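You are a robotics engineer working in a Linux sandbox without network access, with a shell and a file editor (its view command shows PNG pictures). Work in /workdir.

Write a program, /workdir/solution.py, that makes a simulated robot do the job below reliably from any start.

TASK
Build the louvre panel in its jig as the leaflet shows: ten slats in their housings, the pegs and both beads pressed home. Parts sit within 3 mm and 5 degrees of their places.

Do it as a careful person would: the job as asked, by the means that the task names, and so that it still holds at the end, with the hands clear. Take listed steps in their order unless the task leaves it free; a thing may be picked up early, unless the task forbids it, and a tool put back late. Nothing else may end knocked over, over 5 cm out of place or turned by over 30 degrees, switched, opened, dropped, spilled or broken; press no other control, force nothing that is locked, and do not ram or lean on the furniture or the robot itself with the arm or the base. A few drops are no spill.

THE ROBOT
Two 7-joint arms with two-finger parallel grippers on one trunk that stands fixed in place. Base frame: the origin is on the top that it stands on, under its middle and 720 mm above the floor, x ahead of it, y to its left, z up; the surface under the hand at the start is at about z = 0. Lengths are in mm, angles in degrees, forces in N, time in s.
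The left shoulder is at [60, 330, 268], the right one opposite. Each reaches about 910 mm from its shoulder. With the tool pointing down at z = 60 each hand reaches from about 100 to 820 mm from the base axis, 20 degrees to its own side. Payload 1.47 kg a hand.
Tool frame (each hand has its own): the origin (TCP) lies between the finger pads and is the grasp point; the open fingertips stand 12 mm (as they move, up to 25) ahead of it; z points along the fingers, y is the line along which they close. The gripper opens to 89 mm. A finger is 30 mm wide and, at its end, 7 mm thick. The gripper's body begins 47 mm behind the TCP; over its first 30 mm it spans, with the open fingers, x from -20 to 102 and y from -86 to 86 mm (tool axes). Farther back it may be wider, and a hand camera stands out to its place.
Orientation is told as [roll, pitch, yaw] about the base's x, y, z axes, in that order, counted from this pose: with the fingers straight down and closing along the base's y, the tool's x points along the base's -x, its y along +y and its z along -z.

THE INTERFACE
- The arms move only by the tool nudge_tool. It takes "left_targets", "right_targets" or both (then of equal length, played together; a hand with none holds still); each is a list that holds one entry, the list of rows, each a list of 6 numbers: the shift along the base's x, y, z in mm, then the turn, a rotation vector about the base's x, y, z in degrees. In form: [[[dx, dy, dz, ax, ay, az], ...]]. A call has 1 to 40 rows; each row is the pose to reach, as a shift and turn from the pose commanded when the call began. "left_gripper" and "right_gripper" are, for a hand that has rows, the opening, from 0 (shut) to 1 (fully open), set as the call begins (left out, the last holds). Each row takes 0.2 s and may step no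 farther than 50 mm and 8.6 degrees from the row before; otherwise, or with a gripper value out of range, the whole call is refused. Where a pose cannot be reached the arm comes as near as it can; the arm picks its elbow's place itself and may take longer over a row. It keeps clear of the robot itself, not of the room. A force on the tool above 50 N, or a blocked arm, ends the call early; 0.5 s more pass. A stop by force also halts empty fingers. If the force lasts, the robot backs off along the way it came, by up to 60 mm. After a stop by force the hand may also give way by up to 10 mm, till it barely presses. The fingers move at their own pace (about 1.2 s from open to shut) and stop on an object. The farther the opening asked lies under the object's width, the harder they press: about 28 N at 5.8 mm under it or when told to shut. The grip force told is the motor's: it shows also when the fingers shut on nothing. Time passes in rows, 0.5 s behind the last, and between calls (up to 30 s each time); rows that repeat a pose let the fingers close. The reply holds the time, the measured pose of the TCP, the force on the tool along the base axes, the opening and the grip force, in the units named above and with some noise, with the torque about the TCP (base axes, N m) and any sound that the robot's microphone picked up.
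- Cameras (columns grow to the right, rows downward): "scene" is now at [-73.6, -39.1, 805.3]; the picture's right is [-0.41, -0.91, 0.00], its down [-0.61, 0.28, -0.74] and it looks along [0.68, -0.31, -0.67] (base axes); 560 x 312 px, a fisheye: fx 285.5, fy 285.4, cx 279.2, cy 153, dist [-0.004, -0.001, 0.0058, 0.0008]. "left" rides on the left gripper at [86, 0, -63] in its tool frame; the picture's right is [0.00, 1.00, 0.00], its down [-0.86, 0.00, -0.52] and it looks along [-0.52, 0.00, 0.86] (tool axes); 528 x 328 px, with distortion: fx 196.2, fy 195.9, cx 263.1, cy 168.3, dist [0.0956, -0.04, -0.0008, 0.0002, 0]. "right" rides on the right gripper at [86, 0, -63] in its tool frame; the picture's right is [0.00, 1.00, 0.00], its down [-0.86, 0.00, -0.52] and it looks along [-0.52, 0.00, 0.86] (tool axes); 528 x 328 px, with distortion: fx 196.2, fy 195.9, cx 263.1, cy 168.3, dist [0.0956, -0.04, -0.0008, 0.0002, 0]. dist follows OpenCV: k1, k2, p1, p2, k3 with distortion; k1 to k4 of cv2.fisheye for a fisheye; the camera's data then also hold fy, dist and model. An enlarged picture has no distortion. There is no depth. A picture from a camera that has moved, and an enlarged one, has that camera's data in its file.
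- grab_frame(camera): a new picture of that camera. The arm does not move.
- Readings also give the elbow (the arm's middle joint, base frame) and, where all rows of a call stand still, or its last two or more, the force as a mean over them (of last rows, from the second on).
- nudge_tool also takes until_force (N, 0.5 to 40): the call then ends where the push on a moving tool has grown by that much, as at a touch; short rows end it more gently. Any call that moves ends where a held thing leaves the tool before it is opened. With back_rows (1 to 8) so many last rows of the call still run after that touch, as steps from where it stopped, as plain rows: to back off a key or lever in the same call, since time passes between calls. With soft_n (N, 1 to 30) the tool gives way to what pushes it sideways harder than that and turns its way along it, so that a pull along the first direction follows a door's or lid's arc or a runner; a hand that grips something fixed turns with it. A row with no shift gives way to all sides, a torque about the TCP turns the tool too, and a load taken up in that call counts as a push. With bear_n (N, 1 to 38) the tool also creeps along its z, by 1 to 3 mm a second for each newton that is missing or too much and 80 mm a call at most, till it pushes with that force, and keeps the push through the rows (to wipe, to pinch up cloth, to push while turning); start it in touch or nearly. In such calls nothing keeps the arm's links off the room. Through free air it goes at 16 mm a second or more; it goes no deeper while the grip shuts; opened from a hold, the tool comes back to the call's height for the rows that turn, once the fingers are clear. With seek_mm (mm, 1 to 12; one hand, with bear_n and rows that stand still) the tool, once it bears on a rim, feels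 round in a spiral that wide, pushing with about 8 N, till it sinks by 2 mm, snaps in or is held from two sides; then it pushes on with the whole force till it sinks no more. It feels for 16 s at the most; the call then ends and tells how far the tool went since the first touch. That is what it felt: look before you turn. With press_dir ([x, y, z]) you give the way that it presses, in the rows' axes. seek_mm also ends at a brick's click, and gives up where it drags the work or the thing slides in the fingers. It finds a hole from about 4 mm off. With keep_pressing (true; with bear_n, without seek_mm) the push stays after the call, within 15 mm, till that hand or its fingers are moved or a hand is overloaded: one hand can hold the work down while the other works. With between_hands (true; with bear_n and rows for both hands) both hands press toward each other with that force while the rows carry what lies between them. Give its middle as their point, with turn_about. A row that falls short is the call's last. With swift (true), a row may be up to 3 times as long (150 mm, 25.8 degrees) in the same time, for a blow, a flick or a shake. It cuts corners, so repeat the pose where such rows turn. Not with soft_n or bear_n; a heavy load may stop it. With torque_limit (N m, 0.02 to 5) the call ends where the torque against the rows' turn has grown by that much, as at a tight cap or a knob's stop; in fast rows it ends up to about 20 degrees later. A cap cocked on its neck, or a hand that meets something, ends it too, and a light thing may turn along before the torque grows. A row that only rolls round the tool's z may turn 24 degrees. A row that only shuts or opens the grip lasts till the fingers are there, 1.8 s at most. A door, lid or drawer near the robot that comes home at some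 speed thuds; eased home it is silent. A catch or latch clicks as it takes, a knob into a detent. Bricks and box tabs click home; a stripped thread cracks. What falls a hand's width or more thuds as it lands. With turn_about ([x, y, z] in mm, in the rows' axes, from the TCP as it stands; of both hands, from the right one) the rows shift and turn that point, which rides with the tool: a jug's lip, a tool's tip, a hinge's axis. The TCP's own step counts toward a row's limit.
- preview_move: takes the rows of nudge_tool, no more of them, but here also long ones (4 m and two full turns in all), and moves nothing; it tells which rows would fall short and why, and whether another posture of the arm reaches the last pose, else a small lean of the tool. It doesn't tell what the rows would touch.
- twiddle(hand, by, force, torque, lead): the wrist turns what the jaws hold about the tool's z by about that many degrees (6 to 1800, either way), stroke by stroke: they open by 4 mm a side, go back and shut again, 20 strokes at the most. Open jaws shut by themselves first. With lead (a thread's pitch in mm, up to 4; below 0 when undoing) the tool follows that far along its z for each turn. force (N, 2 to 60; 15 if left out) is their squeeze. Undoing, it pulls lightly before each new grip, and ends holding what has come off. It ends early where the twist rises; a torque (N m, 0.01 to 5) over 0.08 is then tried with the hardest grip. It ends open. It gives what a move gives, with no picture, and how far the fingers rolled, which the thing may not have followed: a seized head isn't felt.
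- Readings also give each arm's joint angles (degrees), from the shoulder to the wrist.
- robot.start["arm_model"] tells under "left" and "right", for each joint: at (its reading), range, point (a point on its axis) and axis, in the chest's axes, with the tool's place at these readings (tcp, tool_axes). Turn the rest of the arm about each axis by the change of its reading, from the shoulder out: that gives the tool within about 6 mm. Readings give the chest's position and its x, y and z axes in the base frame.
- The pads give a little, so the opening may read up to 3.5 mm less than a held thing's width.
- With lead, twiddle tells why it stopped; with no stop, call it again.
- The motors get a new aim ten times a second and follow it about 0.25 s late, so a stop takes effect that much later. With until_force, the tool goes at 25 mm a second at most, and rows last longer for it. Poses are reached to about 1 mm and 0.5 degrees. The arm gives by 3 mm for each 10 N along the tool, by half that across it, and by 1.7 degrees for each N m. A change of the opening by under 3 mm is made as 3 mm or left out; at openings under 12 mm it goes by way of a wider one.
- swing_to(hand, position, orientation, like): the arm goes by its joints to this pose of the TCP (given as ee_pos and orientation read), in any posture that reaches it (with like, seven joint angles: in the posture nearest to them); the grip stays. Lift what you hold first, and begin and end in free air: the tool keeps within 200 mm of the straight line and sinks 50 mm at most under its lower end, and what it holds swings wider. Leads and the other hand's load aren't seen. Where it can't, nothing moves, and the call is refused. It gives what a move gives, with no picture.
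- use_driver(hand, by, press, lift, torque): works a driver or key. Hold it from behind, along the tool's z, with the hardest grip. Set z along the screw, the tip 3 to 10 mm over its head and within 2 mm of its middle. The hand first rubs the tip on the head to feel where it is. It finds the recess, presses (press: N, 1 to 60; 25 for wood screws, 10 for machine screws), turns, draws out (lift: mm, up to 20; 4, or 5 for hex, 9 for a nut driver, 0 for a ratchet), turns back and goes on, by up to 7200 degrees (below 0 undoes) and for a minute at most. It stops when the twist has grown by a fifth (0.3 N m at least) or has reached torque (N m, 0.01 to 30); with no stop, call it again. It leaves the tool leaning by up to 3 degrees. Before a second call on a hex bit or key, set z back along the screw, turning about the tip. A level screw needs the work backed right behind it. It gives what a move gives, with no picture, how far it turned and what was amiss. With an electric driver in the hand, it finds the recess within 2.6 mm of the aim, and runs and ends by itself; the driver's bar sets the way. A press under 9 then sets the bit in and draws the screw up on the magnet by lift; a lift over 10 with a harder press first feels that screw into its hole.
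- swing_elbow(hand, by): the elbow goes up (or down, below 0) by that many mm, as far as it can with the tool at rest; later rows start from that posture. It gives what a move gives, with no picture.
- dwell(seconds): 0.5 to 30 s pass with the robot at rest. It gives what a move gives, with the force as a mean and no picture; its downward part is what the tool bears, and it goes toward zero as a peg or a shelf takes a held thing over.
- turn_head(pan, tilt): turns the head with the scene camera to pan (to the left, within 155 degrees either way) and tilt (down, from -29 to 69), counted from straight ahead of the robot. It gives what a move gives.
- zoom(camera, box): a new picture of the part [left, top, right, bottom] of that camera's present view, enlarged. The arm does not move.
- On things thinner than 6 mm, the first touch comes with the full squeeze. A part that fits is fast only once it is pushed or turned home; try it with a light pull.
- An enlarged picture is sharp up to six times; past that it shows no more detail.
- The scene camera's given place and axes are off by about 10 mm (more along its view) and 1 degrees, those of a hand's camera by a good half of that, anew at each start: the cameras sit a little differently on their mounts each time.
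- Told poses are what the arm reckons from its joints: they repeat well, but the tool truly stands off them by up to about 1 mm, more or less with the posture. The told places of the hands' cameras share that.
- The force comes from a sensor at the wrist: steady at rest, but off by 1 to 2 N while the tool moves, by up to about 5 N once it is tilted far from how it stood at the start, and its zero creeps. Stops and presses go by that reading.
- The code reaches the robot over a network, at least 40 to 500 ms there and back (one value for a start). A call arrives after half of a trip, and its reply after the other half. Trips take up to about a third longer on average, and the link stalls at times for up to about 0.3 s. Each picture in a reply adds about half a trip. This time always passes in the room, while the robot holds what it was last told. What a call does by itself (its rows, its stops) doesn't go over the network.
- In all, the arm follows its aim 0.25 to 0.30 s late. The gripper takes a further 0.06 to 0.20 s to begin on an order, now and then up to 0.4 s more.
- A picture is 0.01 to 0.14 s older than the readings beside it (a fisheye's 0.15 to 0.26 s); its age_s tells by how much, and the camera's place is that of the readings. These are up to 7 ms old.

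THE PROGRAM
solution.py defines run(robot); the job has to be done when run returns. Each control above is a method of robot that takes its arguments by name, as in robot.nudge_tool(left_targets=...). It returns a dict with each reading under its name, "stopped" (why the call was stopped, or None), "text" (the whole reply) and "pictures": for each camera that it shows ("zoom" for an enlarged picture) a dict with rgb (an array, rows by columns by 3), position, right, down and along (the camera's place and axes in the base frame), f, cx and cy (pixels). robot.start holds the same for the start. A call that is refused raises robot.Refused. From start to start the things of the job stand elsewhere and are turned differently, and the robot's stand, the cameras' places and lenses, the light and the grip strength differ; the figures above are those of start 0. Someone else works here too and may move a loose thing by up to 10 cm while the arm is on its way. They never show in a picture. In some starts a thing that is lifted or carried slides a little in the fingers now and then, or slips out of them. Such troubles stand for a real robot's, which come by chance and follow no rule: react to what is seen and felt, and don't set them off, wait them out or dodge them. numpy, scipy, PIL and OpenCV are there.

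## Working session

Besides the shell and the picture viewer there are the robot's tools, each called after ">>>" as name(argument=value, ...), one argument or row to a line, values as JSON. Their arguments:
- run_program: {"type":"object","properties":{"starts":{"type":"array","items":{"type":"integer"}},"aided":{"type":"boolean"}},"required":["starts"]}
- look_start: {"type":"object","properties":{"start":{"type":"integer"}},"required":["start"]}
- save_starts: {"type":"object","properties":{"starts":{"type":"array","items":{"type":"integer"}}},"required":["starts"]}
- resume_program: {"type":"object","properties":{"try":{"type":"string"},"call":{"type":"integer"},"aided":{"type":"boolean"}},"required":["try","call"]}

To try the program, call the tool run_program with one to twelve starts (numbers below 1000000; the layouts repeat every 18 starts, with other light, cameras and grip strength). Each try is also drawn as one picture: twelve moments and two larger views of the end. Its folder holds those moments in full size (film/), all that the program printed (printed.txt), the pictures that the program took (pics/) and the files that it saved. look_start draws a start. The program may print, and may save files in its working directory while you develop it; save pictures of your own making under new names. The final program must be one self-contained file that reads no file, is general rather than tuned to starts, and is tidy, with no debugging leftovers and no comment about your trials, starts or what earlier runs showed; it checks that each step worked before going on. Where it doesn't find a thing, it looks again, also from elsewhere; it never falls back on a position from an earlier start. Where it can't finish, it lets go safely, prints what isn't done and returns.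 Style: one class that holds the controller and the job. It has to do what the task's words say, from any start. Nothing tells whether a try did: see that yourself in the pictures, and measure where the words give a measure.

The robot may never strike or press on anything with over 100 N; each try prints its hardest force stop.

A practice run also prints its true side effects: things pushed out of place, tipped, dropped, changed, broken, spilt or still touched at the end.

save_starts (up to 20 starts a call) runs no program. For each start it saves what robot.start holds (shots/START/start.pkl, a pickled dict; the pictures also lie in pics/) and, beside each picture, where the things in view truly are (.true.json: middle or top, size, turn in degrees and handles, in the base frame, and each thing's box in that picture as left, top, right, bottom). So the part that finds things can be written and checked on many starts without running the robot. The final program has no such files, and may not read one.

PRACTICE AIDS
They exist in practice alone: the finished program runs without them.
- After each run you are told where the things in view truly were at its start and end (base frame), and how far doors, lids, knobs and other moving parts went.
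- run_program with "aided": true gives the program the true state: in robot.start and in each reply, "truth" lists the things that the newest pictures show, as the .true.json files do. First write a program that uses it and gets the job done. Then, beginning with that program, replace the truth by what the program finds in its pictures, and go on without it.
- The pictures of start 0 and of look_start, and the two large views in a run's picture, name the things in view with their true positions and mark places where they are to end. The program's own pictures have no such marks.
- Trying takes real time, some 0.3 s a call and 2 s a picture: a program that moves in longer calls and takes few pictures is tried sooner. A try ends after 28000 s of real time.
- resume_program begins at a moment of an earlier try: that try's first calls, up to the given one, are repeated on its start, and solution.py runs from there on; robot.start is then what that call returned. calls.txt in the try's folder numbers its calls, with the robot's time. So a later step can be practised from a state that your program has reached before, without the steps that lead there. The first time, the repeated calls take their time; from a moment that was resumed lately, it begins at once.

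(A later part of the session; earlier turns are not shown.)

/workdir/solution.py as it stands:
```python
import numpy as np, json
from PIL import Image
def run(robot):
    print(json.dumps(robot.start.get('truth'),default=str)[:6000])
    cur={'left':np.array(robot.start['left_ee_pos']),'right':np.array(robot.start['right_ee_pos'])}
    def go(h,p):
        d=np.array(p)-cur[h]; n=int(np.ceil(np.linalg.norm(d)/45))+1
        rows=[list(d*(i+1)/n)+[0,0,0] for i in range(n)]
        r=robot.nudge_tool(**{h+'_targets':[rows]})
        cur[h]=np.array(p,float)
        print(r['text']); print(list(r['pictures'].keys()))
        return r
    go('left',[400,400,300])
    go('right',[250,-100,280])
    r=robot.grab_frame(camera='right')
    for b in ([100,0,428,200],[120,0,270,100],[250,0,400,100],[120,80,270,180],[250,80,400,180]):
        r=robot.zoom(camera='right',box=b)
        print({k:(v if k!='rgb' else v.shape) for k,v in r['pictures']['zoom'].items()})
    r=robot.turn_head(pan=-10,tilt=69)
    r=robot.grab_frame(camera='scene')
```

>>> run_program(
  starts=[0],
  aided=true,
)

```text
start 0: the program ran to its end; ended at 6 s after 10 calls; force stops 0; side effects: none; picture: runs/003_start0/film.png
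truly, at the start (base frame, mm): closing stile middle [720.0, -91.0, 18.0], turned 87.0 degrees; louvre rail middle [467.0, -552.0, 32.0], turned 90.0 degrees; louvre rail middle [455.0, -498.0, 32.0], turned -91.0 degrees; louvre slat middle [607.0, 118.0, 33.0], turned 90.0 degrees; louvre slat middle [607.0, 165.0, 33.0], turned 90.0 degrees; louvre slat middle [607.0, 212.0, 33.0], turned 90.0 degrees; louvre slat middle [607.0, 259.0, 33.0], turned 90.0 degrees; louvre slat middle [607.0, 306.0, 33.0], turned 90.0 degrees; louvre slat middle [437.0, 118.0, 33.0], turned 90.0 degrees; louvre slat middle [437.0, 165.0, 33.0], turned 90.0 degrees; louvre slat middle [437.0, 212.0, 33.0], turned 90.0 degrees; louvre slat middle [437.0, 259.0, 33.0], turned 90.0 degrees; louvre slat middle [437.0, 306.0, 33.0], turned 90.0 degrees; cover bead middle [522.0, -417.0, 26.0], turned -180.0 degrees; oak peg middle [637.0, -567.0, 39.0], turned 90.0 degrees; oak peg middle [637.0, -531.0, 39.0], turned 90.0 degrees
truly, at the end (base frame, mm): closing stile middle [720.0, -91.0, 18.0], turned 87.0 degrees; louvre rail middle [467.0, -552.0, 32.0], turned 90.0 degrees; louvre rail middle [455.0, -498.0, 32.0], turned -91.0 degrees; louvre slat middle [607.0, 118.0, 33.0], turned 90.0 degrees; louvre slat middle [607.0, 165.0, 33.0], turned 90.0 degrees; louvre slat middle [607.0, 212.0, 33.0], turned 90.0 degrees; louvre slat middle [607.0, 259.0, 33.0], turned 90.0 degrees; louvre slat middle [607.0, 306.0, 33.0], turned 90.0 degrees; louvre slat middle [437.0, 118.0, 33.0], turned 90.0 degrees; louvre slat middle [437.0, 165.0, 33.0], turned 90.0 degrees; louvre slat middle [437.0, 212.0, 33.0], turned 90.0 degrees; louvre slat middle [437.0, 259.0, 33.0], turned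 90.0 degrees; louvre slat middle [437.0, 306.0, 33.0], turned 90.0 degrees; cover bead middle [522.0, -417.0, 26.0], turned -180.0 degrees; oak peg middle [637.0, -567.0, 39.0], turned 90.0 degrees; oak peg middle [637.0, -531.0, 39.0], turned 90.0 degrees
: [0.01, 0.0, 0.0]
right_grip_width: 88.8
right_gripper_force: 0.0
right_joint angles: [58.3, -25.6, -20.4, 116.1, -8.7, 88.0, -140.0]
right_elbow: [32.0, -409.2, 554.1]
left joints allow a turn about the tool's z of: [60.0, -360.0]
chest position: [-0.0, 0.0, 268.0]
chest axes: [[1.0, 0.0, 0.0], [0.0, 1.0, 0.0], [0.0, 0.0, 1.0]]
head pan, tilt: [-24.4, 42.0]
[]
clock: 3.2
left_ee_pos: [400.3, 399.9, 300.1]
left_orientation: [-0.1, 0.1, 0.1]
left_contact_force: [0.3, 0.0, 0.0]
left_torque: [0.01, 0.04, 0.0]
left_grip_width: 88.8
left_gripper_force: 0.1
left_joint angles: [32.2, -32.3, -34.3, 128.9, -17.8, 79.3, -174.2]
left_elbow: [-26.1, 418.8, 539.0]
right_ee_pos: [249.5, -99.8, 279.7]
right_orientation: [-0.1, -0.2, 0.0]
right_contact_force: [-0.2, 0.1, -0.1]
right_torque: [-0.02, -0.02, 0.0]
right_grip_width: 88.8
right_gripper_force: 0.1
right_joint angles: [61.0, -36.2, -8.1, 140.1, -5.1, 75.8, -124.2]
right_elbow: [2.9, -447.8, 535.1]
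right joints allow a turn about the tool's z of: [350.0, -120.0]
chest position: [-0.0, 0.0, 268.0]
chest axes: [[1.0, 0.0, 0.0], [0.0, 1.0, 0.0], [0.0, 0.0, 1.0]]
head pan, tilt: [-24.4, 42.0]
[]
{'position': array([ 163.6, -100.9,  341.7]), 'right': array([-1.1e-03,  1.0e+00, -3.0e-04]), 'down': array([0.8555, 0.001 , 0.5178]), 'along': array([ 5.178e-01,  3.000e-04, -8.555e-01]), 'f': 330.2, 'cx': 262.6, 'cy': 272.8, 'age_s': 0.049, 'rgb': (328, 528, 3)}
{'position': array([ 163.6, -100.8,  341.7]), 'right': array([-5.e-04,  1.e+00,  3.e-04]), 'down': array([8.556e-01, 3.000e-04, 5.177e-01]), 'along': array([ 5.177e-01,  6.000e-04, -8.556e-01]), 'f': 675.1, 'cx': 488.2, 'cy': 553.5, 'age_s': 0.028, 'rgb': (328, 528, 3)}
{'position': array([ 163.5, -100.8,  341.6]), 'right': array([-7.e-04,  1.e+00,  3.e-04]), 'down': array([8.556e-01, 3.000e-04, 5.176e-01]), 'along': array([ 5.176e-01,  6.000e-04, -8.556e-01]), 'f': 676.5, 'cx': 59.8, 'cy': 554.3, 'age_s': 0.041, 'rgb': (328, 528, 3)}
{'position': array([ 163.5, -100.8,  341.6]), 'right': array([-7.e-04,  1.e+00,  2.e-04]), 'down': array([8.556e-01, 4.000e-04, 5.176e-01]), 'along': array([ 5.176e-01,  6.000e-04, -8.556e-01]), 'f': 653.8, 'cx': 482.3, 'cy': 289.3, 'age_s': 0.044, 'rgb': (328, 528, 3)}
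{'position': array([ 163.5, -100.9,  341.6]), 'right': array([-8.e-04,  1.e+00,  2.e-04]), 'down': array([8.556e-01, 5.000e-04, 5.177e-01]), 'along': array([ 5.177e-01,  6.000e-04, -8.556e-01]), 'f': 653.8, 'cx': 65.3, 'cy': 289.3, 'age_s': 0.023, 'rgb': (328, 528, 3)}
```

```bash
cd /workdir; ls -R runs/003_start0; cat runs/003_start0/calls.txt; head -c 1500 runs/003_start0/printed.txt
```

```text
runs/003_start0:
calls.txt
film
film.png
pics
printed.txt
solution.py

runs/003_start0/film:
00_0s.png
01_0s.png
02_6s.png
03_6s.png
04_6s.png
05_6s.png
06_6s.png
07_6s.png
08_6s.png
09_6s.png
10_6s.png
11_6s.png

runs/003_start0/pics:
000_left.json
000_left.png
000_right.json
000_right.png
000_scene.json
000_scene.png
003_right.json
003_right.png
004_zoom.json
004_zoom.png
005_zoom.json
005_zoom.png
006_zoom.json
006_zoom.png
007_zoom.json
007_zoom.png
008_zoom.json
008_zoom.png
011_scene.json
011_scene.png
1 1.6 s nudge_tool
2 3.2 s nudge_tool
3 3.3 s grab_frame
4 3.5 s zoom
5 3.7 s zoom
6 3.8 s zoom
7 4.0 s zoom
8 4.2 s zoom
9 5.7 s turn_head
10 5.8 s grab_frame
[{"name": "closing stile", "centre": [720.0, -91.0, 18.0], "size": [380.0, 36.0, 34.0], "yaw": 87.0, "tilt": 90, "foot_top_z": [0.0, 36.0]}, {"name": "louvre rail", "centre": [467.0, -552.0, 32.0], "size": [40.0, 200.0, 34.0], "yaw": 90.0, "tilt": 0, "foot_top_z": [15.0, 49.0]}, {"name": "louvre rail", "centre": [455.0, -498.0, 32.0], "size": [40.0, 200.0, 34.0], "yaw": -91.0, "tilt": 0, "foot_top_z": [15.0, 49.0]}, {"name": "louvre slat", "centre": [607.0, 118.0, 33.0], "size": [6.0, 144.0, 36.0], "yaw": 90.0, "tilt": 0, "foot_top_z": [15.0, 51.0]}, {"name": "louvre slat", "centre": [607.0, 165.0, 33.0], "size": [6.0, 144.0, 36.0], "yaw": 90.0, "tilt": 0, "foot_top_z": [15.0, 51.0]}, {"name": "louvre slat", "centre":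 [607.0, 212.0, 33.0], "size": [6.0, 144.0, 36.0], "yaw": 90.0, "tilt": 0, "foot_top_z": [15.0, 51.0]}, {"name": "louvre slat", "centre": [607.0, 259.0, 33.0], "size": [6.0, 144.0, 36.0], "yaw": 90.0, "tilt": 0, "foot_top_z": [15.0, 51.0]}, {"name": "louvre slat", "centre": [607.0, 306.0, 33.0], "size": [6.0, 144.0, 36.0], "yaw": 90.0, "tilt": 0, "foot_top_z": [15.0, 51.0]}, {"name": "louvre slat", "centre": [437.0, 118.0, 33.0], "size": [6.0, 144.0, 36.0], "yaw": 90.0, "tilt": 0, "foot_top_z": [15.0, 51.0]}, {"name": "louvre slat", "centre": [437.0, 165.0, 33.0], "size": [6.0, 144.0, 36.0], "yaw": 90.0, "tilt": 0, "foot_top_z": [15.0, 51.0]}, {"name": "louvre slat", "centre": [437.0, 212.0, 33.0], "size": [6.0, 144.0, 36.0], "yaw": 90.0, "tilt": 0, "foot_top_z":
```

View /workdir/runs/003_start0/film.png

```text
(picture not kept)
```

```bash
cd /workdir; mkdir -p dev; cat > dev/base.py <<'EOF'
import numpy as np, json
from scipy.spatial.transform import Rotation as Rot
R0=np.diag([-1.,1,-1])
def ori(rpy): return Rot.from_euler('xyz',rpy,degrees=True)
class B:
    def __init__(s,robot):
        s.r=robot
        s.p={h:np.array(robot.start[h+'_ee_pos'],float) for h in('left','right')}
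        s.q={h:ori(robot.start[h+'_orientation']) for h in('left','right')}
    def go(s,h,p,rpy=None,grip=None,step=45,hold=0,rv=None,**kw):
        p=np.array(p,float); q=s.q[h] if rpy is None else ori(rpy)
        d=p-s.p[h]; 
        if rv is None: rv=np.degrees((q*s.q[h].inv()).as_rotvec())
        else: rv=np.array(rv,float); q=Rot.from_rotvec(np.radians(rv))*s.q[h]
        n=max(1,int(np.ceil(max(np.linalg.norm(d)/step,np.linalg.norm(rv)/8))))
        rows=[[float(v) for v in list(d*(i+1)/n)+list(rv*(i+1)/n)] for i in range(n)]
        rows+=[rows[-1]]*hold
        a={h+'_targets':[rows]}; a.update(kw)
        if grip is not None: a[h+'_gripper']=grip
        r=s.r.nudge_tool(**a)
        s.p[h]=p; s.q[h]=q
        print(h,'->',p,r[h+'_ee_pos'],r[h+'_orientation'],r[h+'_contact_force'],r[h+'_grip_width'],r[h+'_joint angles'],r['stopped'])
        return r
EOF
cat dev/base.py > solution.py; cat >> solution.py <<'EOF'
def run(robot):
    b=B(robot)
    b.go('left',[400,400,350])
    b.go('right',[480,-100,330],[0,0,-90])
    b.go('right',[480,-100,260],[0,0,-179])
    b.go('right',[420,-100,200],rv=[0,35,0],hold=2)
    r=robot.grab_frame(camera='right')
    for x in (130,210,290):
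        for y in (40,100,160):
            robot.zoom(camera='right',box=[x,y,x+110,y+68])
EOF
```

```text
(no output)
```

>>> run_program(
  starts=[0],
)

```text
start 0: the program ran to its end; ended at 12 s after 14 calls; force stops 0; side effects: none; picture: runs/004_start0/film.png
truly, at the start (base frame, mm): closing stile middle [720.0, -91.0, 18.0], turned 87.0 degrees; louvre rail middle [467.0, -552.0, 32.0], turned 90.0 degrees; louvre rail middle [455.0, -498.0, 32.0], turned -91.0 degrees; louvre slat middle [607.0, 118.0, 33.0], turned 90.0 degrees; louvre slat middle [607.0, 165.0, 33.0], turned 90.0 degrees; louvre slat middle [607.0, 212.0, 33.0], turned 90.0 degrees; louvre slat middle [607.0, 259.0, 33.0], turned 90.0 degrees; louvre slat middle [607.0, 306.0, 33.0], turned 90.0 degrees; louvre slat middle [437.0, 118.0, 33.0], turned 90.0 degrees; louvre slat middle [437.0, 165.0, 33.0], turned 90.0 degrees; louvre slat middle [437.0, 212.0, 33.0], turned 90.0 degrees; louvre slat middle [437.0, 259.0, 33.0], turned 90.0 degrees; louvre slat middle [437.0, 306.0, 33.0], turned 90.0 degrees; cover bead middle [522.0, -417.0, 26.0], turned -180.0 degrees; oak peg middle [637.0, -567.0, 39.0], turned 90.0 degrees; oak peg middle [637.0, -531.0, 39.0], turned 90.0 degrees
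truly, at the end (base frame, mm): closing stile middle [720.0, -91.0, 18.0], turned 87.0 degrees; louvre slat middle [607.0, 118.0, 33.0], turned 90.0 degrees; louvre slat middle [607.0, 165.0, 33.0], turned 90.0 degrees; louvre slat middle [607.0, 212.0, 33.0], turned 90.0 degrees; louvre slat middle [607.0, 259.0, 33.0], turned 90.0 degrees; louvre slat middle [607.0, 306.0, 33.0], turned 90.0 degrees; louvre slat middle [437.0, 118.0, 33.0], turned 90.0 degrees; louvre slat middle [437.0, 165.0, 33.0], turned 90.0 degrees; louvre slat middle [437.0, 212.0, 33.0], turned 90.0 degrees; louvre slat middle [437.0, 259.0, 33.0], turned 90.0 degrees; louvre slat middle [437.0, 306.0, 33.0], turned 90.0 degrees; cover bead middle [522.0, -417.0, 26.0], turned -180.0 degrees; cover bead middle [522.0, -363.0, 26.0], turned 180.0 degrees; hinge stile middle [412.0, -127.0, 33.0], turned 90.0 degrees; louvre leaflet middle [232.0, -127.0, 133.0], turned 90.0 degrees; louvre jig board middle [522.0, -127.0, 25.0], turned 90.0 degrees
left -> [400. 400. 350.] [400.4, 399.8, 350.0] [-0.1, 0.1, 0.1] [0.2, -0.1, 0.0] 88.8 [35.5, -32.4, -34.3, 120.4, -17.5, 87.5, -173.5] None
right -> [ 480. -100.  330.] [479.9, -100.6, 329.6] [-0.2, -0.1, -90.4] [0.0, -0.2, -0.5] 88.8 [46.3, 0.0, -17.7, 100.1, 0.1, 80.0, -61.0] None
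right -> [ 480. -100.  260.] [480.0, -100.4, 259.6] [0.0, -0.2, -179.2] [-0.1, -0.3, -0.1] 88.8 [44.2, 0.8, -15.7, 110.7, 0.3, 68.7, 27.6] None
right -> [ 420. -100.  200.] [419.9, -99.9, 200.1] [-1.0, -34.9, -178.7] [-0.2, 0.0, 0.4] 88.8 [41.3, 20.3, -19.8, 97.1, 18.7, 97.1, 16.3] None
```

```bash
cd /workdir; ls runs/004_start0/pics; python3 -c "
from PIL import Image
import glob
fs=sorted(glob.glob('runs/004_start0/pics/*zoom.png'))
W=Image.new('RGB',(528*3,328*3))
for i,f in enumerate(fs): W.paste(Image.open(f),((i//3)*528,(i%3)*328))
W.save('pics/m.png')
"
```

```text
000_left.json
000_left.png
000_right.json
000_right.png
000_scene.json
000_scene.png
007_right.json
007_right.png
008_zoom.json
008_zoom.png
009_zoom.json
009_zoom.png
010_zoom.json
010_zoom.png
011_zoom.json
011_zoom.png
012_zoom.json
012_zoom.png
013_zoom.json
013_zoom.png
014_zoom.json
014_zoom.png
015_zoom.json
015_zoom.png
016_zoom.json
016_zoom.png
```

View /workdir/pics/m.png

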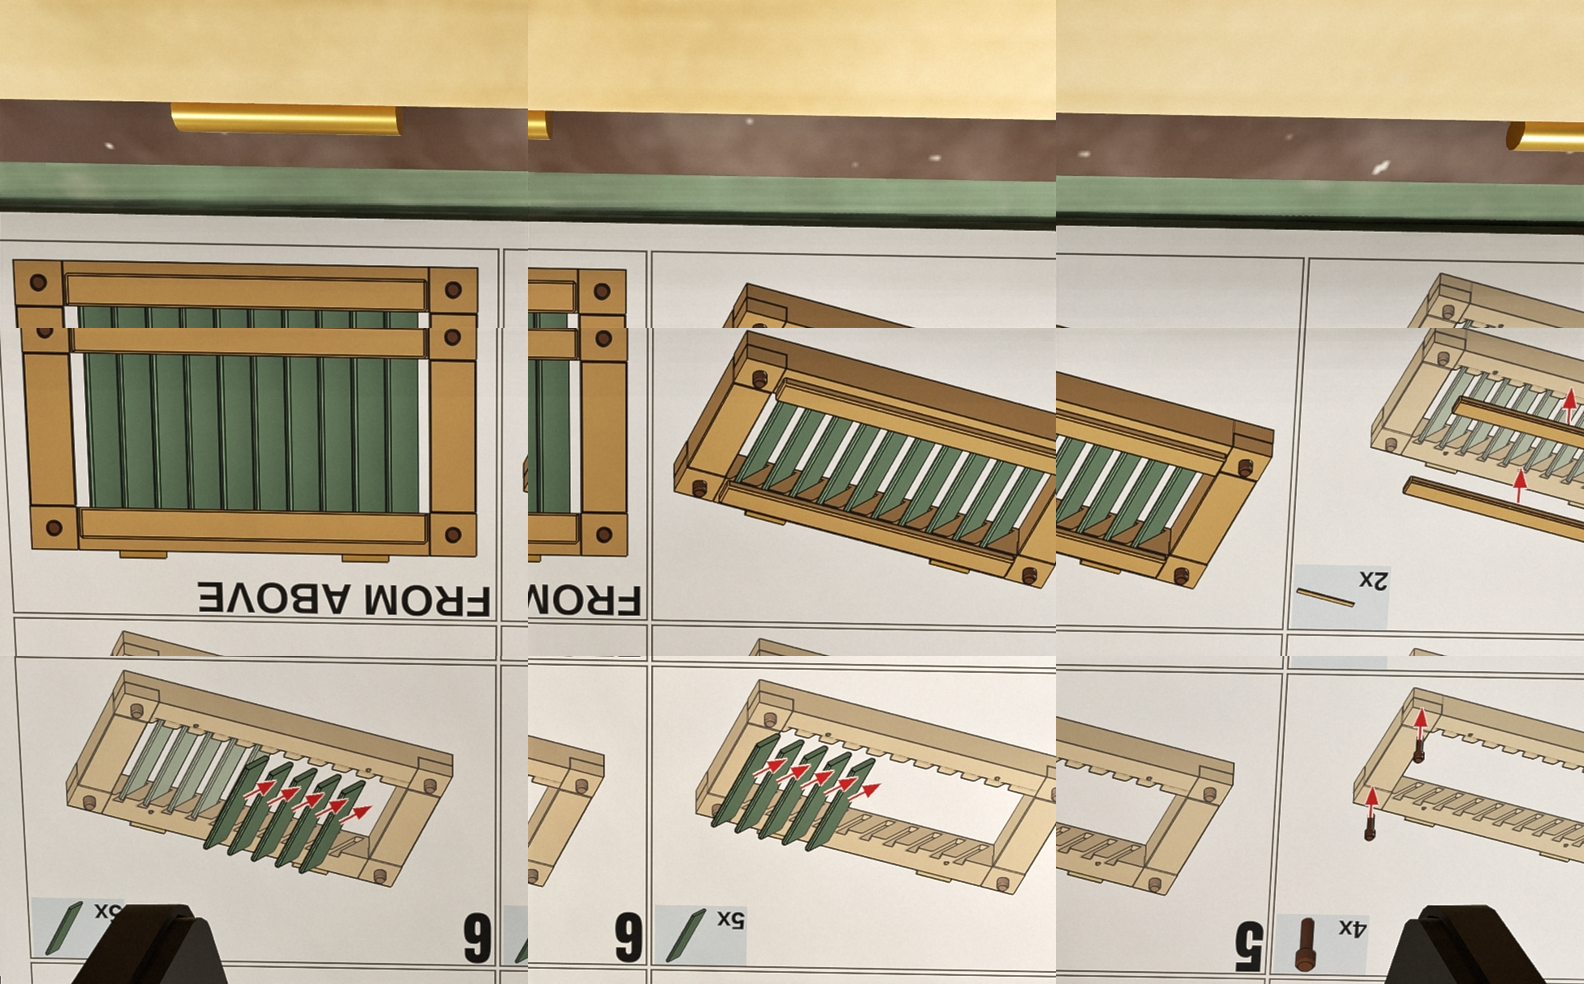

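View /workdir/runs/004_start0/film.png

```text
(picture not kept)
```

```bash
cd /workdir; cat dev/base.py > solution.py; cat >> solution.py <<'EOF'
def proj(p,X):
    v=np.array(X,float)-p['position']
    return p['cx']+p['f']*(v@p['right'])/(v@p['along']), p['cy']+p['f']*(v@p['down'])/(v@p['along'])
def run(robot):
    b=B(robot)
    b.go('left',[400,400,350])
    b.go('right',[480,-127,330],[0,0,-90])
    b.go('right',[480,-127,300],[0,0,-179.9])
    b.go('right',[420,-127,300],rv=[0,45,0],hold=2)
    r=robot.grab_frame(camera='right')
    print(json.dumps(r.get('truth')))
    p=r['pictures']['right']
    for (x,z) in ((215,190),(245,120),(275,50)):
        for y in (-127-135,-127,-127+135):
            u,v=proj(p,[x,y,z]); print(u,v)
            robot.zoom(camera='right',box=[u-48,v-30,u+48,v+30])
EOF
```

```text
(no output)
```

>>> run_program(
  starts=[0],
  aided=true,
)

```text
start 0: the program ran to its end; ended at 12 s after 14 calls; force stops 0; side effects: none; picture: runs/005_start0/film.png
truly, at the start (base frame, mm): closing stile middle [720.0, -91.0, 18.0], turned 87.0 degrees; louvre rail middle [467.0, -552.0, 32.0], turned 90.0 degrees; louvre rail middle [455.0, -498.0, 32.0], turned -91.0 degrees; louvre slat middle [607.0, 118.0, 33.0], turned 90.0 degrees; louvre slat middle [607.0, 165.0, 33.0], turned 90.0 degrees; louvre slat middle [607.0, 212.0, 33.0], turned 90.0 degrees; louvre slat middle [607.0, 259.0, 33.0], turned 90.0 degrees; louvre slat middle [607.0, 306.0, 33.0], turned 90.0 degrees; louvre slat middle [437.0, 118.0, 33.0], turned 90.0 degrees; louvre slat middle [437.0, 165.0, 33.0], turned 90.0 degrees; louvre slat middle [437.0, 212.0, 33.0], turned 90.0 degrees; louvre slat middle [437.0, 259.0, 33.0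], turned 90.0 degrees; louvre slat middle [437.0, 306.0, 33.0], turned 90.0 degrees; cover bead middle [522.0, -417.0, 26.0], turned -180.0 degrees; oak peg middle [637.0, -567.0, 39.0], turned 90.0 degrees; oak peg middle [637.0, -531.0, 39.0], turned 90.0 degrees
truly, at the end (base frame, mm): closing stile middle [720.0, -91.0, 18.0], turned 87.0 degrees; louvre slat middle [607.0, 118.0, 33.0], turned 90.0 degrees; louvre slat middle [607.0, 165.0, 33.0], turned 90.0 degrees; louvre slat middle [607.0, 212.0, 33.0], turned 90.0 degrees; louvre slat middle [607.0, 259.0, 33.0], turned 90.0 degrees; louvre slat middle [607.0, 306.0, 33.0], turned 90.0 degrees; louvre slat middle [437.0, 118.0, 33.0], turned 90.0 degrees; louvre slat middle [437.0, 165.0, 33.0], turned 90.0 degrees; louvre slat middle [437.0, 212.0, 33.0], turned 90.0 degrees; louvre slat middle [437.0, 259.0, 33.0], turned 90.0 degrees; louvre slat middle [437.0, 306.0, 33.0], turned 90.0 degrees; cover bead middle [522.0, -417.0, 26.0], turned -180.0 degrees; cover bead middle [522.0, -363.0, 26.0], turned 180.0 degrees; hinge stile middle [412.0, -127.0, 33.0], turned 90.0 degrees; louvre leaflet middle [232.0, -127.0, 133.0], turned 90.0 degrees; louvre jig board middle [522.0, -127.0, 25.0], turned 90.0 degrees
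0.0, -91.0, 18.0], "size": [380.0, 36.0, 34.0], "yaw": 87.0, "tilt": 90, "foot_top_z": [0.0, 36.0]}, {"name": "louvre rail", "centre": [467.0, -552.0, 32.0], "size": [40.0, 200.0, 34.0], "yaw": 90.0, "tilt": 0, "foot_top_z": [15.0, 49.0]}, {"name": "louvre rail", "centre": [455.0, -498.0, 32.0], "size": [40.0, 200.0, 34.0], "yaw": -91.0, "tilt": 0, "foot_top_z": [15.0, 49.0]}, {"name": "louvre slat", "centre": [607.0, 118.0, 33.0], "size": [6.0, 144.0, 36.0], "yaw": 90.0, "tilt": 0, "foot_top_z": [15.0, 51.0]}, {"name": "louvre slat", "centre": [607.0, 165.0, 33.0], "size": [6.0, 144.0, 36.0], "yaw": 90.0, "tilt": 0, "foot_top_z": [15.0, 51.0]}, {"name": "louvre slat", "centre": [607.0, 212.0, 33.0], "size": [6.0, 144.0, 36.0], "yaw": 90.0, "tilt": 0, "foot_top_z": [15.0, 51.0]}, {"name": "louvre slat", "centre": [607.0, 259.0, 33.0], "size": [6.0, 144.0, 36.0], "yaw": 90.0, "tilt": 0, "foot_top_z": [15.0, 51.0]}, {"name": "louvre slat", "centre": [607.0, 306.0, 33.0], "size": [6.0, 144.0, 36.0], "yaw": 90.0, "tilt": 0, "foot_top_z": [15.0, 51.0]}, {"name": "louvre slat", "centre": [437.0, 118.0, 33.0], "size": [6.0, 144.0, 36.0], "yaw": 90.0, "tilt": 0, "foot_top_z": [15.0, 51.0]}, {"name": "louvre slat", "centre": [437.0, 165.0, 33.0], "size": [6.0, 144.0, 36.0], "yaw": 90.0, "tilt": 0, "foot_top_z": [15.0, 51.0]}, {"name": "louvre slat", "centre": [437.0, 212.0, 33.0], "size": [6.0, 144.0, 36.0], "yaw": 90.0, "tilt": 0, "foot_top_z": [15.0, 51.0]}, {"name": "louvre slat", "centre": [437.0, 259.0, 33.0], "size": [6.0, 144.0, 36.0], "yaw": 90.0, "tilt": 0, "foot_top_z": [15.0, 51.0]}, {"name": "louvre slat", "centre": [437.0, 306.0, 33.0], "size": [6.0, 144.0, 36.0], "yaw": 90.0, "tilt": 0, "foot_top_z": [15.0, 51.0]}, {"name": "cover bead", "centre": [522.0, -417.0, 26.0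], "size": [296.0, 26.0, 18.0], "yaw": -180.0, "tilt": 0, "foot_top_z": [17.0, 35.0]}, {"name": "cover bead", "centre": [522.0, -363.0, 26.0], "size": [296.0, 26.0, 18.0], "yaw": 180.0, "tilt": 0, "foot_top_z": [17.0, 35.0]}, {"name": "hinge stile", "centre": [412.0, -127.0, 33.0], "size": [380.0, 42.0, 36.0], "yaw": 90.0, "tilt": 0, "foot_top_z": [15.0, 51.0]}]
343.8123355854604 158.7662601799304
262.1111973651023 158.77324014998317
180.38964099771792 158.78022186441865
347.00951856010744 111.10455132647965
262.07520841674346 111.10561697988243
177.1188319127558 111.1066829101473
350.47017278691703 59.51516920208877
262.0362533148368 59.509301918818664
173.5784113322036 59.5034330483731
```

```bash
cd /workdir; grep -o '{"name": "louvre \(leaflet\|jig\)[^}]*}' runs/005_start0/printed.txt; python3 -c "
from PIL import Image
import glob
fs=sorted(glob.glob('runs/005_start0/pics/*zoom.png'))
W=Image.new('RGB',(528*3,328*3))
for i,f in enumerate(fs): W.paste(Image.open(f).rotate(180),((i%3)*528,(i//3)*328))
W.save('pics/m.png')
"
```

```text
(no output)
```

View /workdir/pics/m.png

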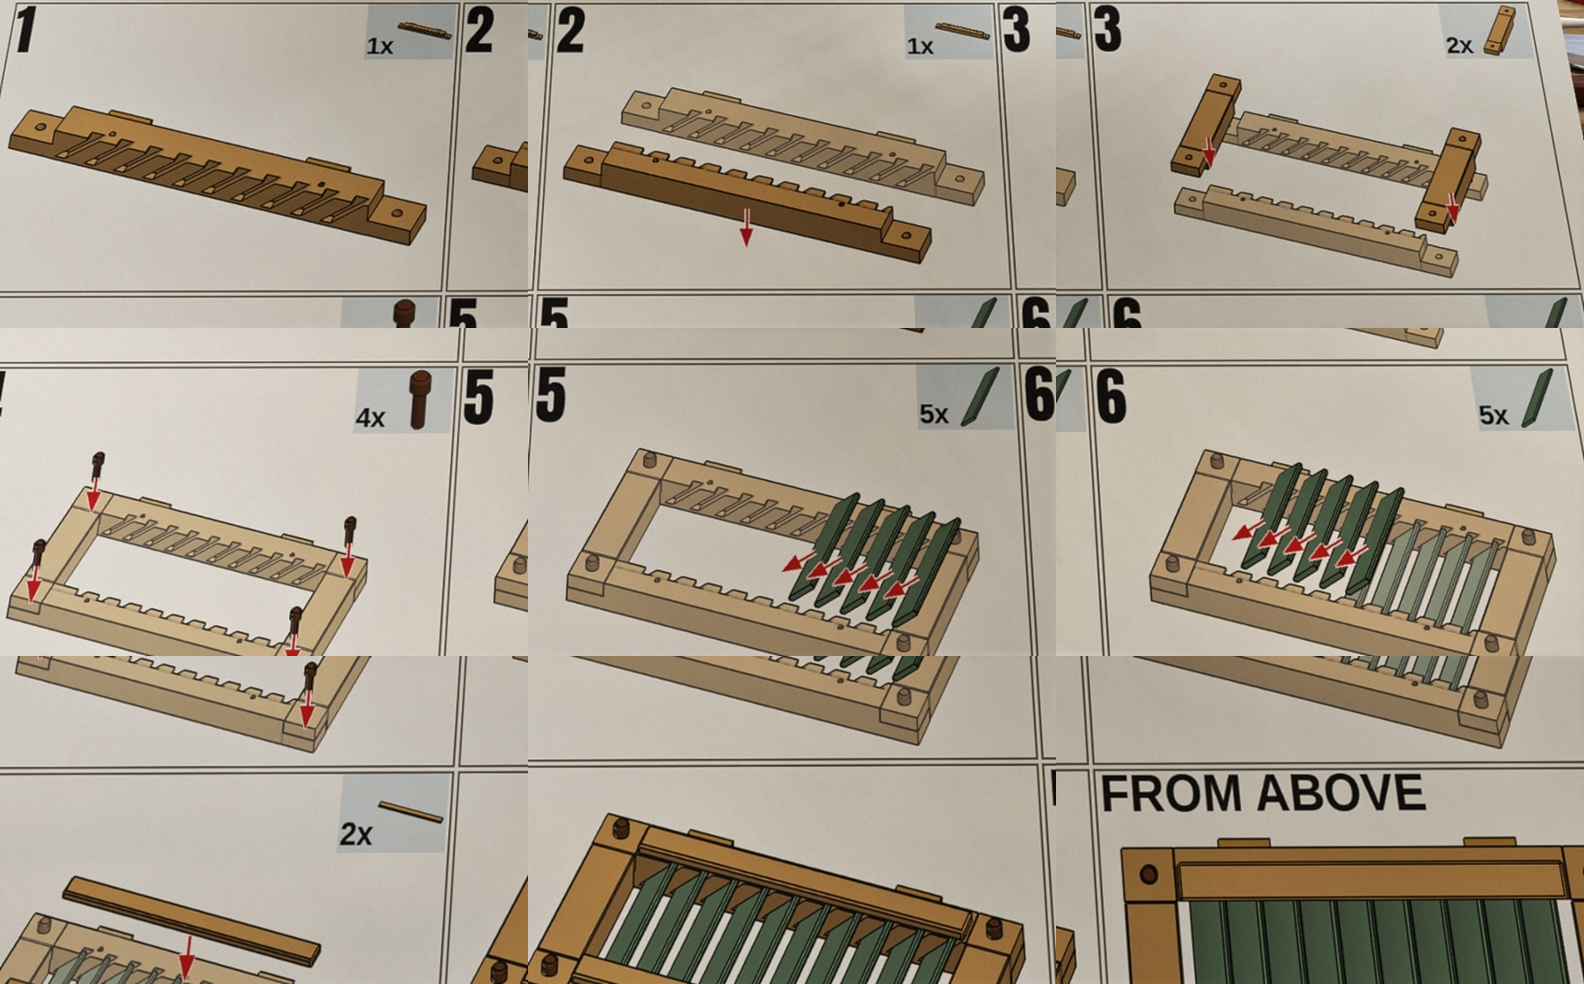

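```bash
cd /workdir; cat dev/base.py > solution.py; cat >> solution.py <<'EOF'
import pickle
def proj(p,X):
    v=np.array(X,float)-p['position']
    return p['cx']+p['f']*(v@p['right'])/(v@p['along']), p['cy']+p['f']*(v@p['down'])/(v@p['along'])
def run(robot):
    b=B(robot)
    T={}
    def shot(h,boxes=()):
        r=robot.grab_frame(camera=h)
        for t in r['truth']: T[(t['name'],tuple(t['centre']))]=t
        for bx in boxes: robot.zoom(camera=h,box=bx)
    q=[[44,20,264,157],[264,20,484,157],[154,90,374,227]]
    b.go('left',[450,300,350])
    b.go('right',[480,-127,330],[0,0,0])
    b.go('right',[560,-127,330],[0,31,0],hold=2); shot('right',q)
    b.go('right',[500,-127,120],[0,15,0],hold=2); shot('right',q)
    b.go('right',[680,-127,120],[0,15,0],hold=2); shot('right',q)
    b.go('right',[560,-127,120],[0,0,0],hold=2); shot('right',q)
    b.go('right',[540,-480,200],[0,20,0],hold=2); shot('right',q)
    b.go('right',[680,-480,130],[0,20,0],hold=2); shot('right',q)
    b.go('left',[540,212,200],[0,20,0],hold=2); shot('left',q)
    b.go('right',[560,-200,200],[0,0,-90])
    b.go('right',[480,-127,110],[0,0,-179.9],hold=2); shot('right',q)
    for t in T.values(): print(t)
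EOF
```

```text
(no output)
```

>>> run_program(
  starts=[1],
  aided=true,
)

```text
start 1: the program ran to its end; ended at 30 s after 43 calls; force stops 0; side effects: none; picture: runs/006_start1/film.png
truly, at the start (base frame, mm): closing stile middle [660.0, -127.0, 32.0], turned 90.0 degrees; louvre rail middle [442.0, -576.0, 32.0], turned 109.0 degrees; louvre rail middle [467.0, -480.0, 32.0], turned 90.0 degrees; louvre slat middle [607.0, 118.0, 33.0], turned 90.0 degrees; louvre slat middle [607.0, 165.0, 33.0], turned 90.0 degrees; louvre slat middle [607.0, 212.0, 33.0], turned 90.0 degrees; louvre slat middle [607.0, 259.0, 33.0], turned 90.0 degrees; louvre slat middle [607.0, 306.0, 33.0], turned 90.0 degrees; louvre slat middle [437.0, 118.0, 33.0], turned 90.0 degrees; louvre slat middle [437.0, 165.0, 33.0], turned 90.0 degrees; louvre slat middle [437.0, 212.0, 33.0], turned 90.0 degrees; louvre slat middle [437.0, 259.0, 33.0], turned 90.0 degrees; louvre slat middle [437.0, 306.0, 33.0], turned 90.0 degrees; cover bead middle [522.0, -417.0, 26.0], turned -180.0 degrees; oak peg middle [637.0, -567.0, 39.0], turned 90.0 degrees; oak peg middle [637.0, -531.0, 39.0], turned 90.0 degrees
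truly, at the end (base frame, mm): closing stile middle [660.0, -127.0, 32.0], turned 90.0 degrees; louvre rail middle [442.0, -576.0, 32.0], turned 109.0 degrees; louvre rail middle [467.0, -480.0, 32.0], turned 90.0 degrees; louvre slat middle [607.0, 118.0, 33.0], turned 90.0 degrees; louvre slat middle [607.0, 165.0, 33.0], turned 90.0 degrees; louvre slat middle [607.0, 212.0, 33.0], turned 90.0 degrees; louvre slat middle [607.0, 259.0, 33.0], turned 90.0 degrees; louvre slat middle [607.0, 306.0, 33.0], turned 90.0 degrees; louvre slat middle [437.0, 118.0, 33.0], turned 90.0 degrees; louvre slat middle [437.0, 165.0, 33.0], turned 90.0 degrees; louvre slat middle [437.0, 212.0, 33.0], turned 90.0 degrees; louvre slat middle [437.0, 259.0, 33.0], turned 90.0 degrees; louvre slat middle [437.0, 306.0, 33.0], turned 90.0 degrees; cover bead middle [522.0, -417.0, 26.0], turned -180.0 degrees; cover bead middle [522.0, -363.0, 26.0], turned -180.0 degrees; hinge stile middle [412.0, -127.0, 33.0], turned 90.0 degrees
.8, 58.4, 124.9, -17.6, 50.8, 38.5] None
{'name': 'closing stile', 'centre': [660.0, -127.0, 32.0], 'size': [380.0, 36.0, 34.0], 'yaw': 90.0, 'tilt': 0, 'foot_top_z': [15.0, 49.0]}
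{'name': 'louvre rail', 'centre': [442.0, -576.0, 32.0], 'size': [40.0, 200.0, 34.0], 'yaw': 109.0, 'tilt': 0, 'foot_top_z': [15.0, 49.0]}
{'name': 'louvre rail', 'centre': [467.0, -480.0, 32.0], 'size': [40.0, 200.0, 34.0], 'yaw': 90.0, 'tilt': 0, 'foot_top_z': [15.0, 49.0]}
{'name': 'louvre slat', 'centre': [607.0, 118.0, 33.0], 'size': [6.0, 144.0, 36.0], 'yaw': 90.0, 'tilt': 0, 'foot_top_z': [15.0, 51.0]}
{'name': 'louvre slat', 'centre': [607.0, 165.0, 33.0], 'size': [6.0, 144.0, 36.0], 'yaw': 90.0, 'tilt': 0, 'foot_top_z': [15.0, 51.0]}
{'name': 'louvre slat', 'centre': [607.0, 212.0, 33.0], 'size': [6.0, 144.0, 36.0], 'yaw': 90.0, 'tilt': 0, 'foot_top_z': [15.0, 51.0]}
{'name': 'louvre slat', 'centre': [607.0, 259.0, 33.0], 'size': [6.0, 144.0, 36.0], 'yaw': 90.0, 'tilt': 0, 'foot_top_z': [15.0, 51.0]}
{'name': 'louvre slat', 'centre': [607.0, 306.0, 33.0], 'size': [6.0, 144.0, 36.0], 'yaw': 90.0, 'tilt': 0, 'foot_top_z': [15.0, 51.0]}
{'name': 'louvre slat', 'centre': [437.0, 118.0, 33.0], 'size': [6.0, 144.0, 36.0], 'yaw': 90.0, 'tilt': 0, 'foot_top_z': [15.0, 51.0]}
{'name': 'louvre slat', 'centre': [437.0, 165.0, 33.0], 'size': [6.0, 144.0, 36.0], 'yaw': 90.0, 'tilt': 0, 'foot_top_z': [15.0, 51.0]}
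{'name': 'louvre slat', 'centre': [437.0, 212.0, 33.0], 'size': [6.0, 144.0, 36.0], 'yaw': 90.0, 'tilt': 0, 'foot_top_z': [15.0, 51.0]}
{'name': 'louvre slat', 'centre': [437.0, 259.0, 33.0], 'size': [6.0, 144.0, 36.0], 'yaw': 90.0, 'tilt': 0, 'foot_top_z': [15.0, 51.0]}
{'name': 'louvre slat', 'centre': [437.0, 306.0, 33.0], 'size': [6.0, 144.0, 36.0], 'yaw': 90.0, 'tilt': 0, 'foot_top_z': [15.0, 51.0]}
{'name': 'cover bead', 'centre': [522.0, -417.0, 26.0], 'size': [296.0, 26.0, 18.0], 'yaw': -180.0, 'tilt': 0, 'foot_top_z': [17.0, 35.0]}
{'name': 'oak peg', 'centre': [637.0, -567.0, 39.0], 'size': [13.0, 13.0, 42.0], 'yaw': 90.0, 'tilt': 0, 'foot_top_z': [18.0, 60.0]}
{'name': 'oak peg', 'centre': [637.0, -531.0, 39.0], 'size': [13.0, 13.0, 42.0], 'yaw': 90.0, 'tilt': 0, 'foot_top_z': [18.0, 60.0]}
{'name': 'cover bead', 'centre': [522.0, -363.0, 26.0], 'size': [296.0, 26.0, 18.0], 'yaw': -180.0, 'tilt': 0, 'foot_top_z': [17.0, 35.0]}
{'name': 'hinge stile', 'centre': [412.0, -127.0, 33.0], 'size': [380.0, 42.0, 36.0], 'yaw': 90.0, 'tilt': 0, 'foot_top_z': [15.0, 51.0]}
```

```bash
cd /workdir; cat > dev/mont.py <<'EOF'
import sys,glob
from PIL import Image, ImageDraw
def mont(fs,out,cols=3,scale=1.0,label=True):
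    ims=[Image.open(f).convert('RGB') for f in fs]
    w=int(max(i.width for i in ims)*scale); h=int(max(i.height for i in ims)*scale)
    rows=(len(ims)+cols-1)//cols
    W=Image.new('RGB',(w*cols,h*rows))
    for i,(f,im) in enumerate(zip(fs,ims)):
        im=im.resize((int(im.width*scale),int(im.height*scale)),Image.LANCZOS)
        if label: ImageDraw.Draw(im).text((3,3),f.split('/')[-1],fill=(255,0,255))
        W.paste(im,((i%cols)*w,(i//cols)*h))
    W.save(out)
if __name__=='__main__':
    mont(sys.argv[4:],sys.argv[1],int(sys.argv[2]),float(sys.argv[3]))
EOF
ls runs/006_start1/pics/*.png | tail -n +4 > /tmp/l; python3 dev/mont.py pics/a.png 2 1.4 $(sed -n '1p;5,8p;12p' /tmp/l);python3 dev/mont.py pics/b.png 2 1.4 $(sed -n '9,11p;13,15p' /tmp/l); python3 dev/mont.py pics/c.png 2 1.4 $(sed -n '17,22p' /tmp/l);  python3 dev/mont.py pics/d.png 2 1.4 $(sed -n '23p;25p;26p;29,31p' /tmp/l)
```

```text
(no output)
```

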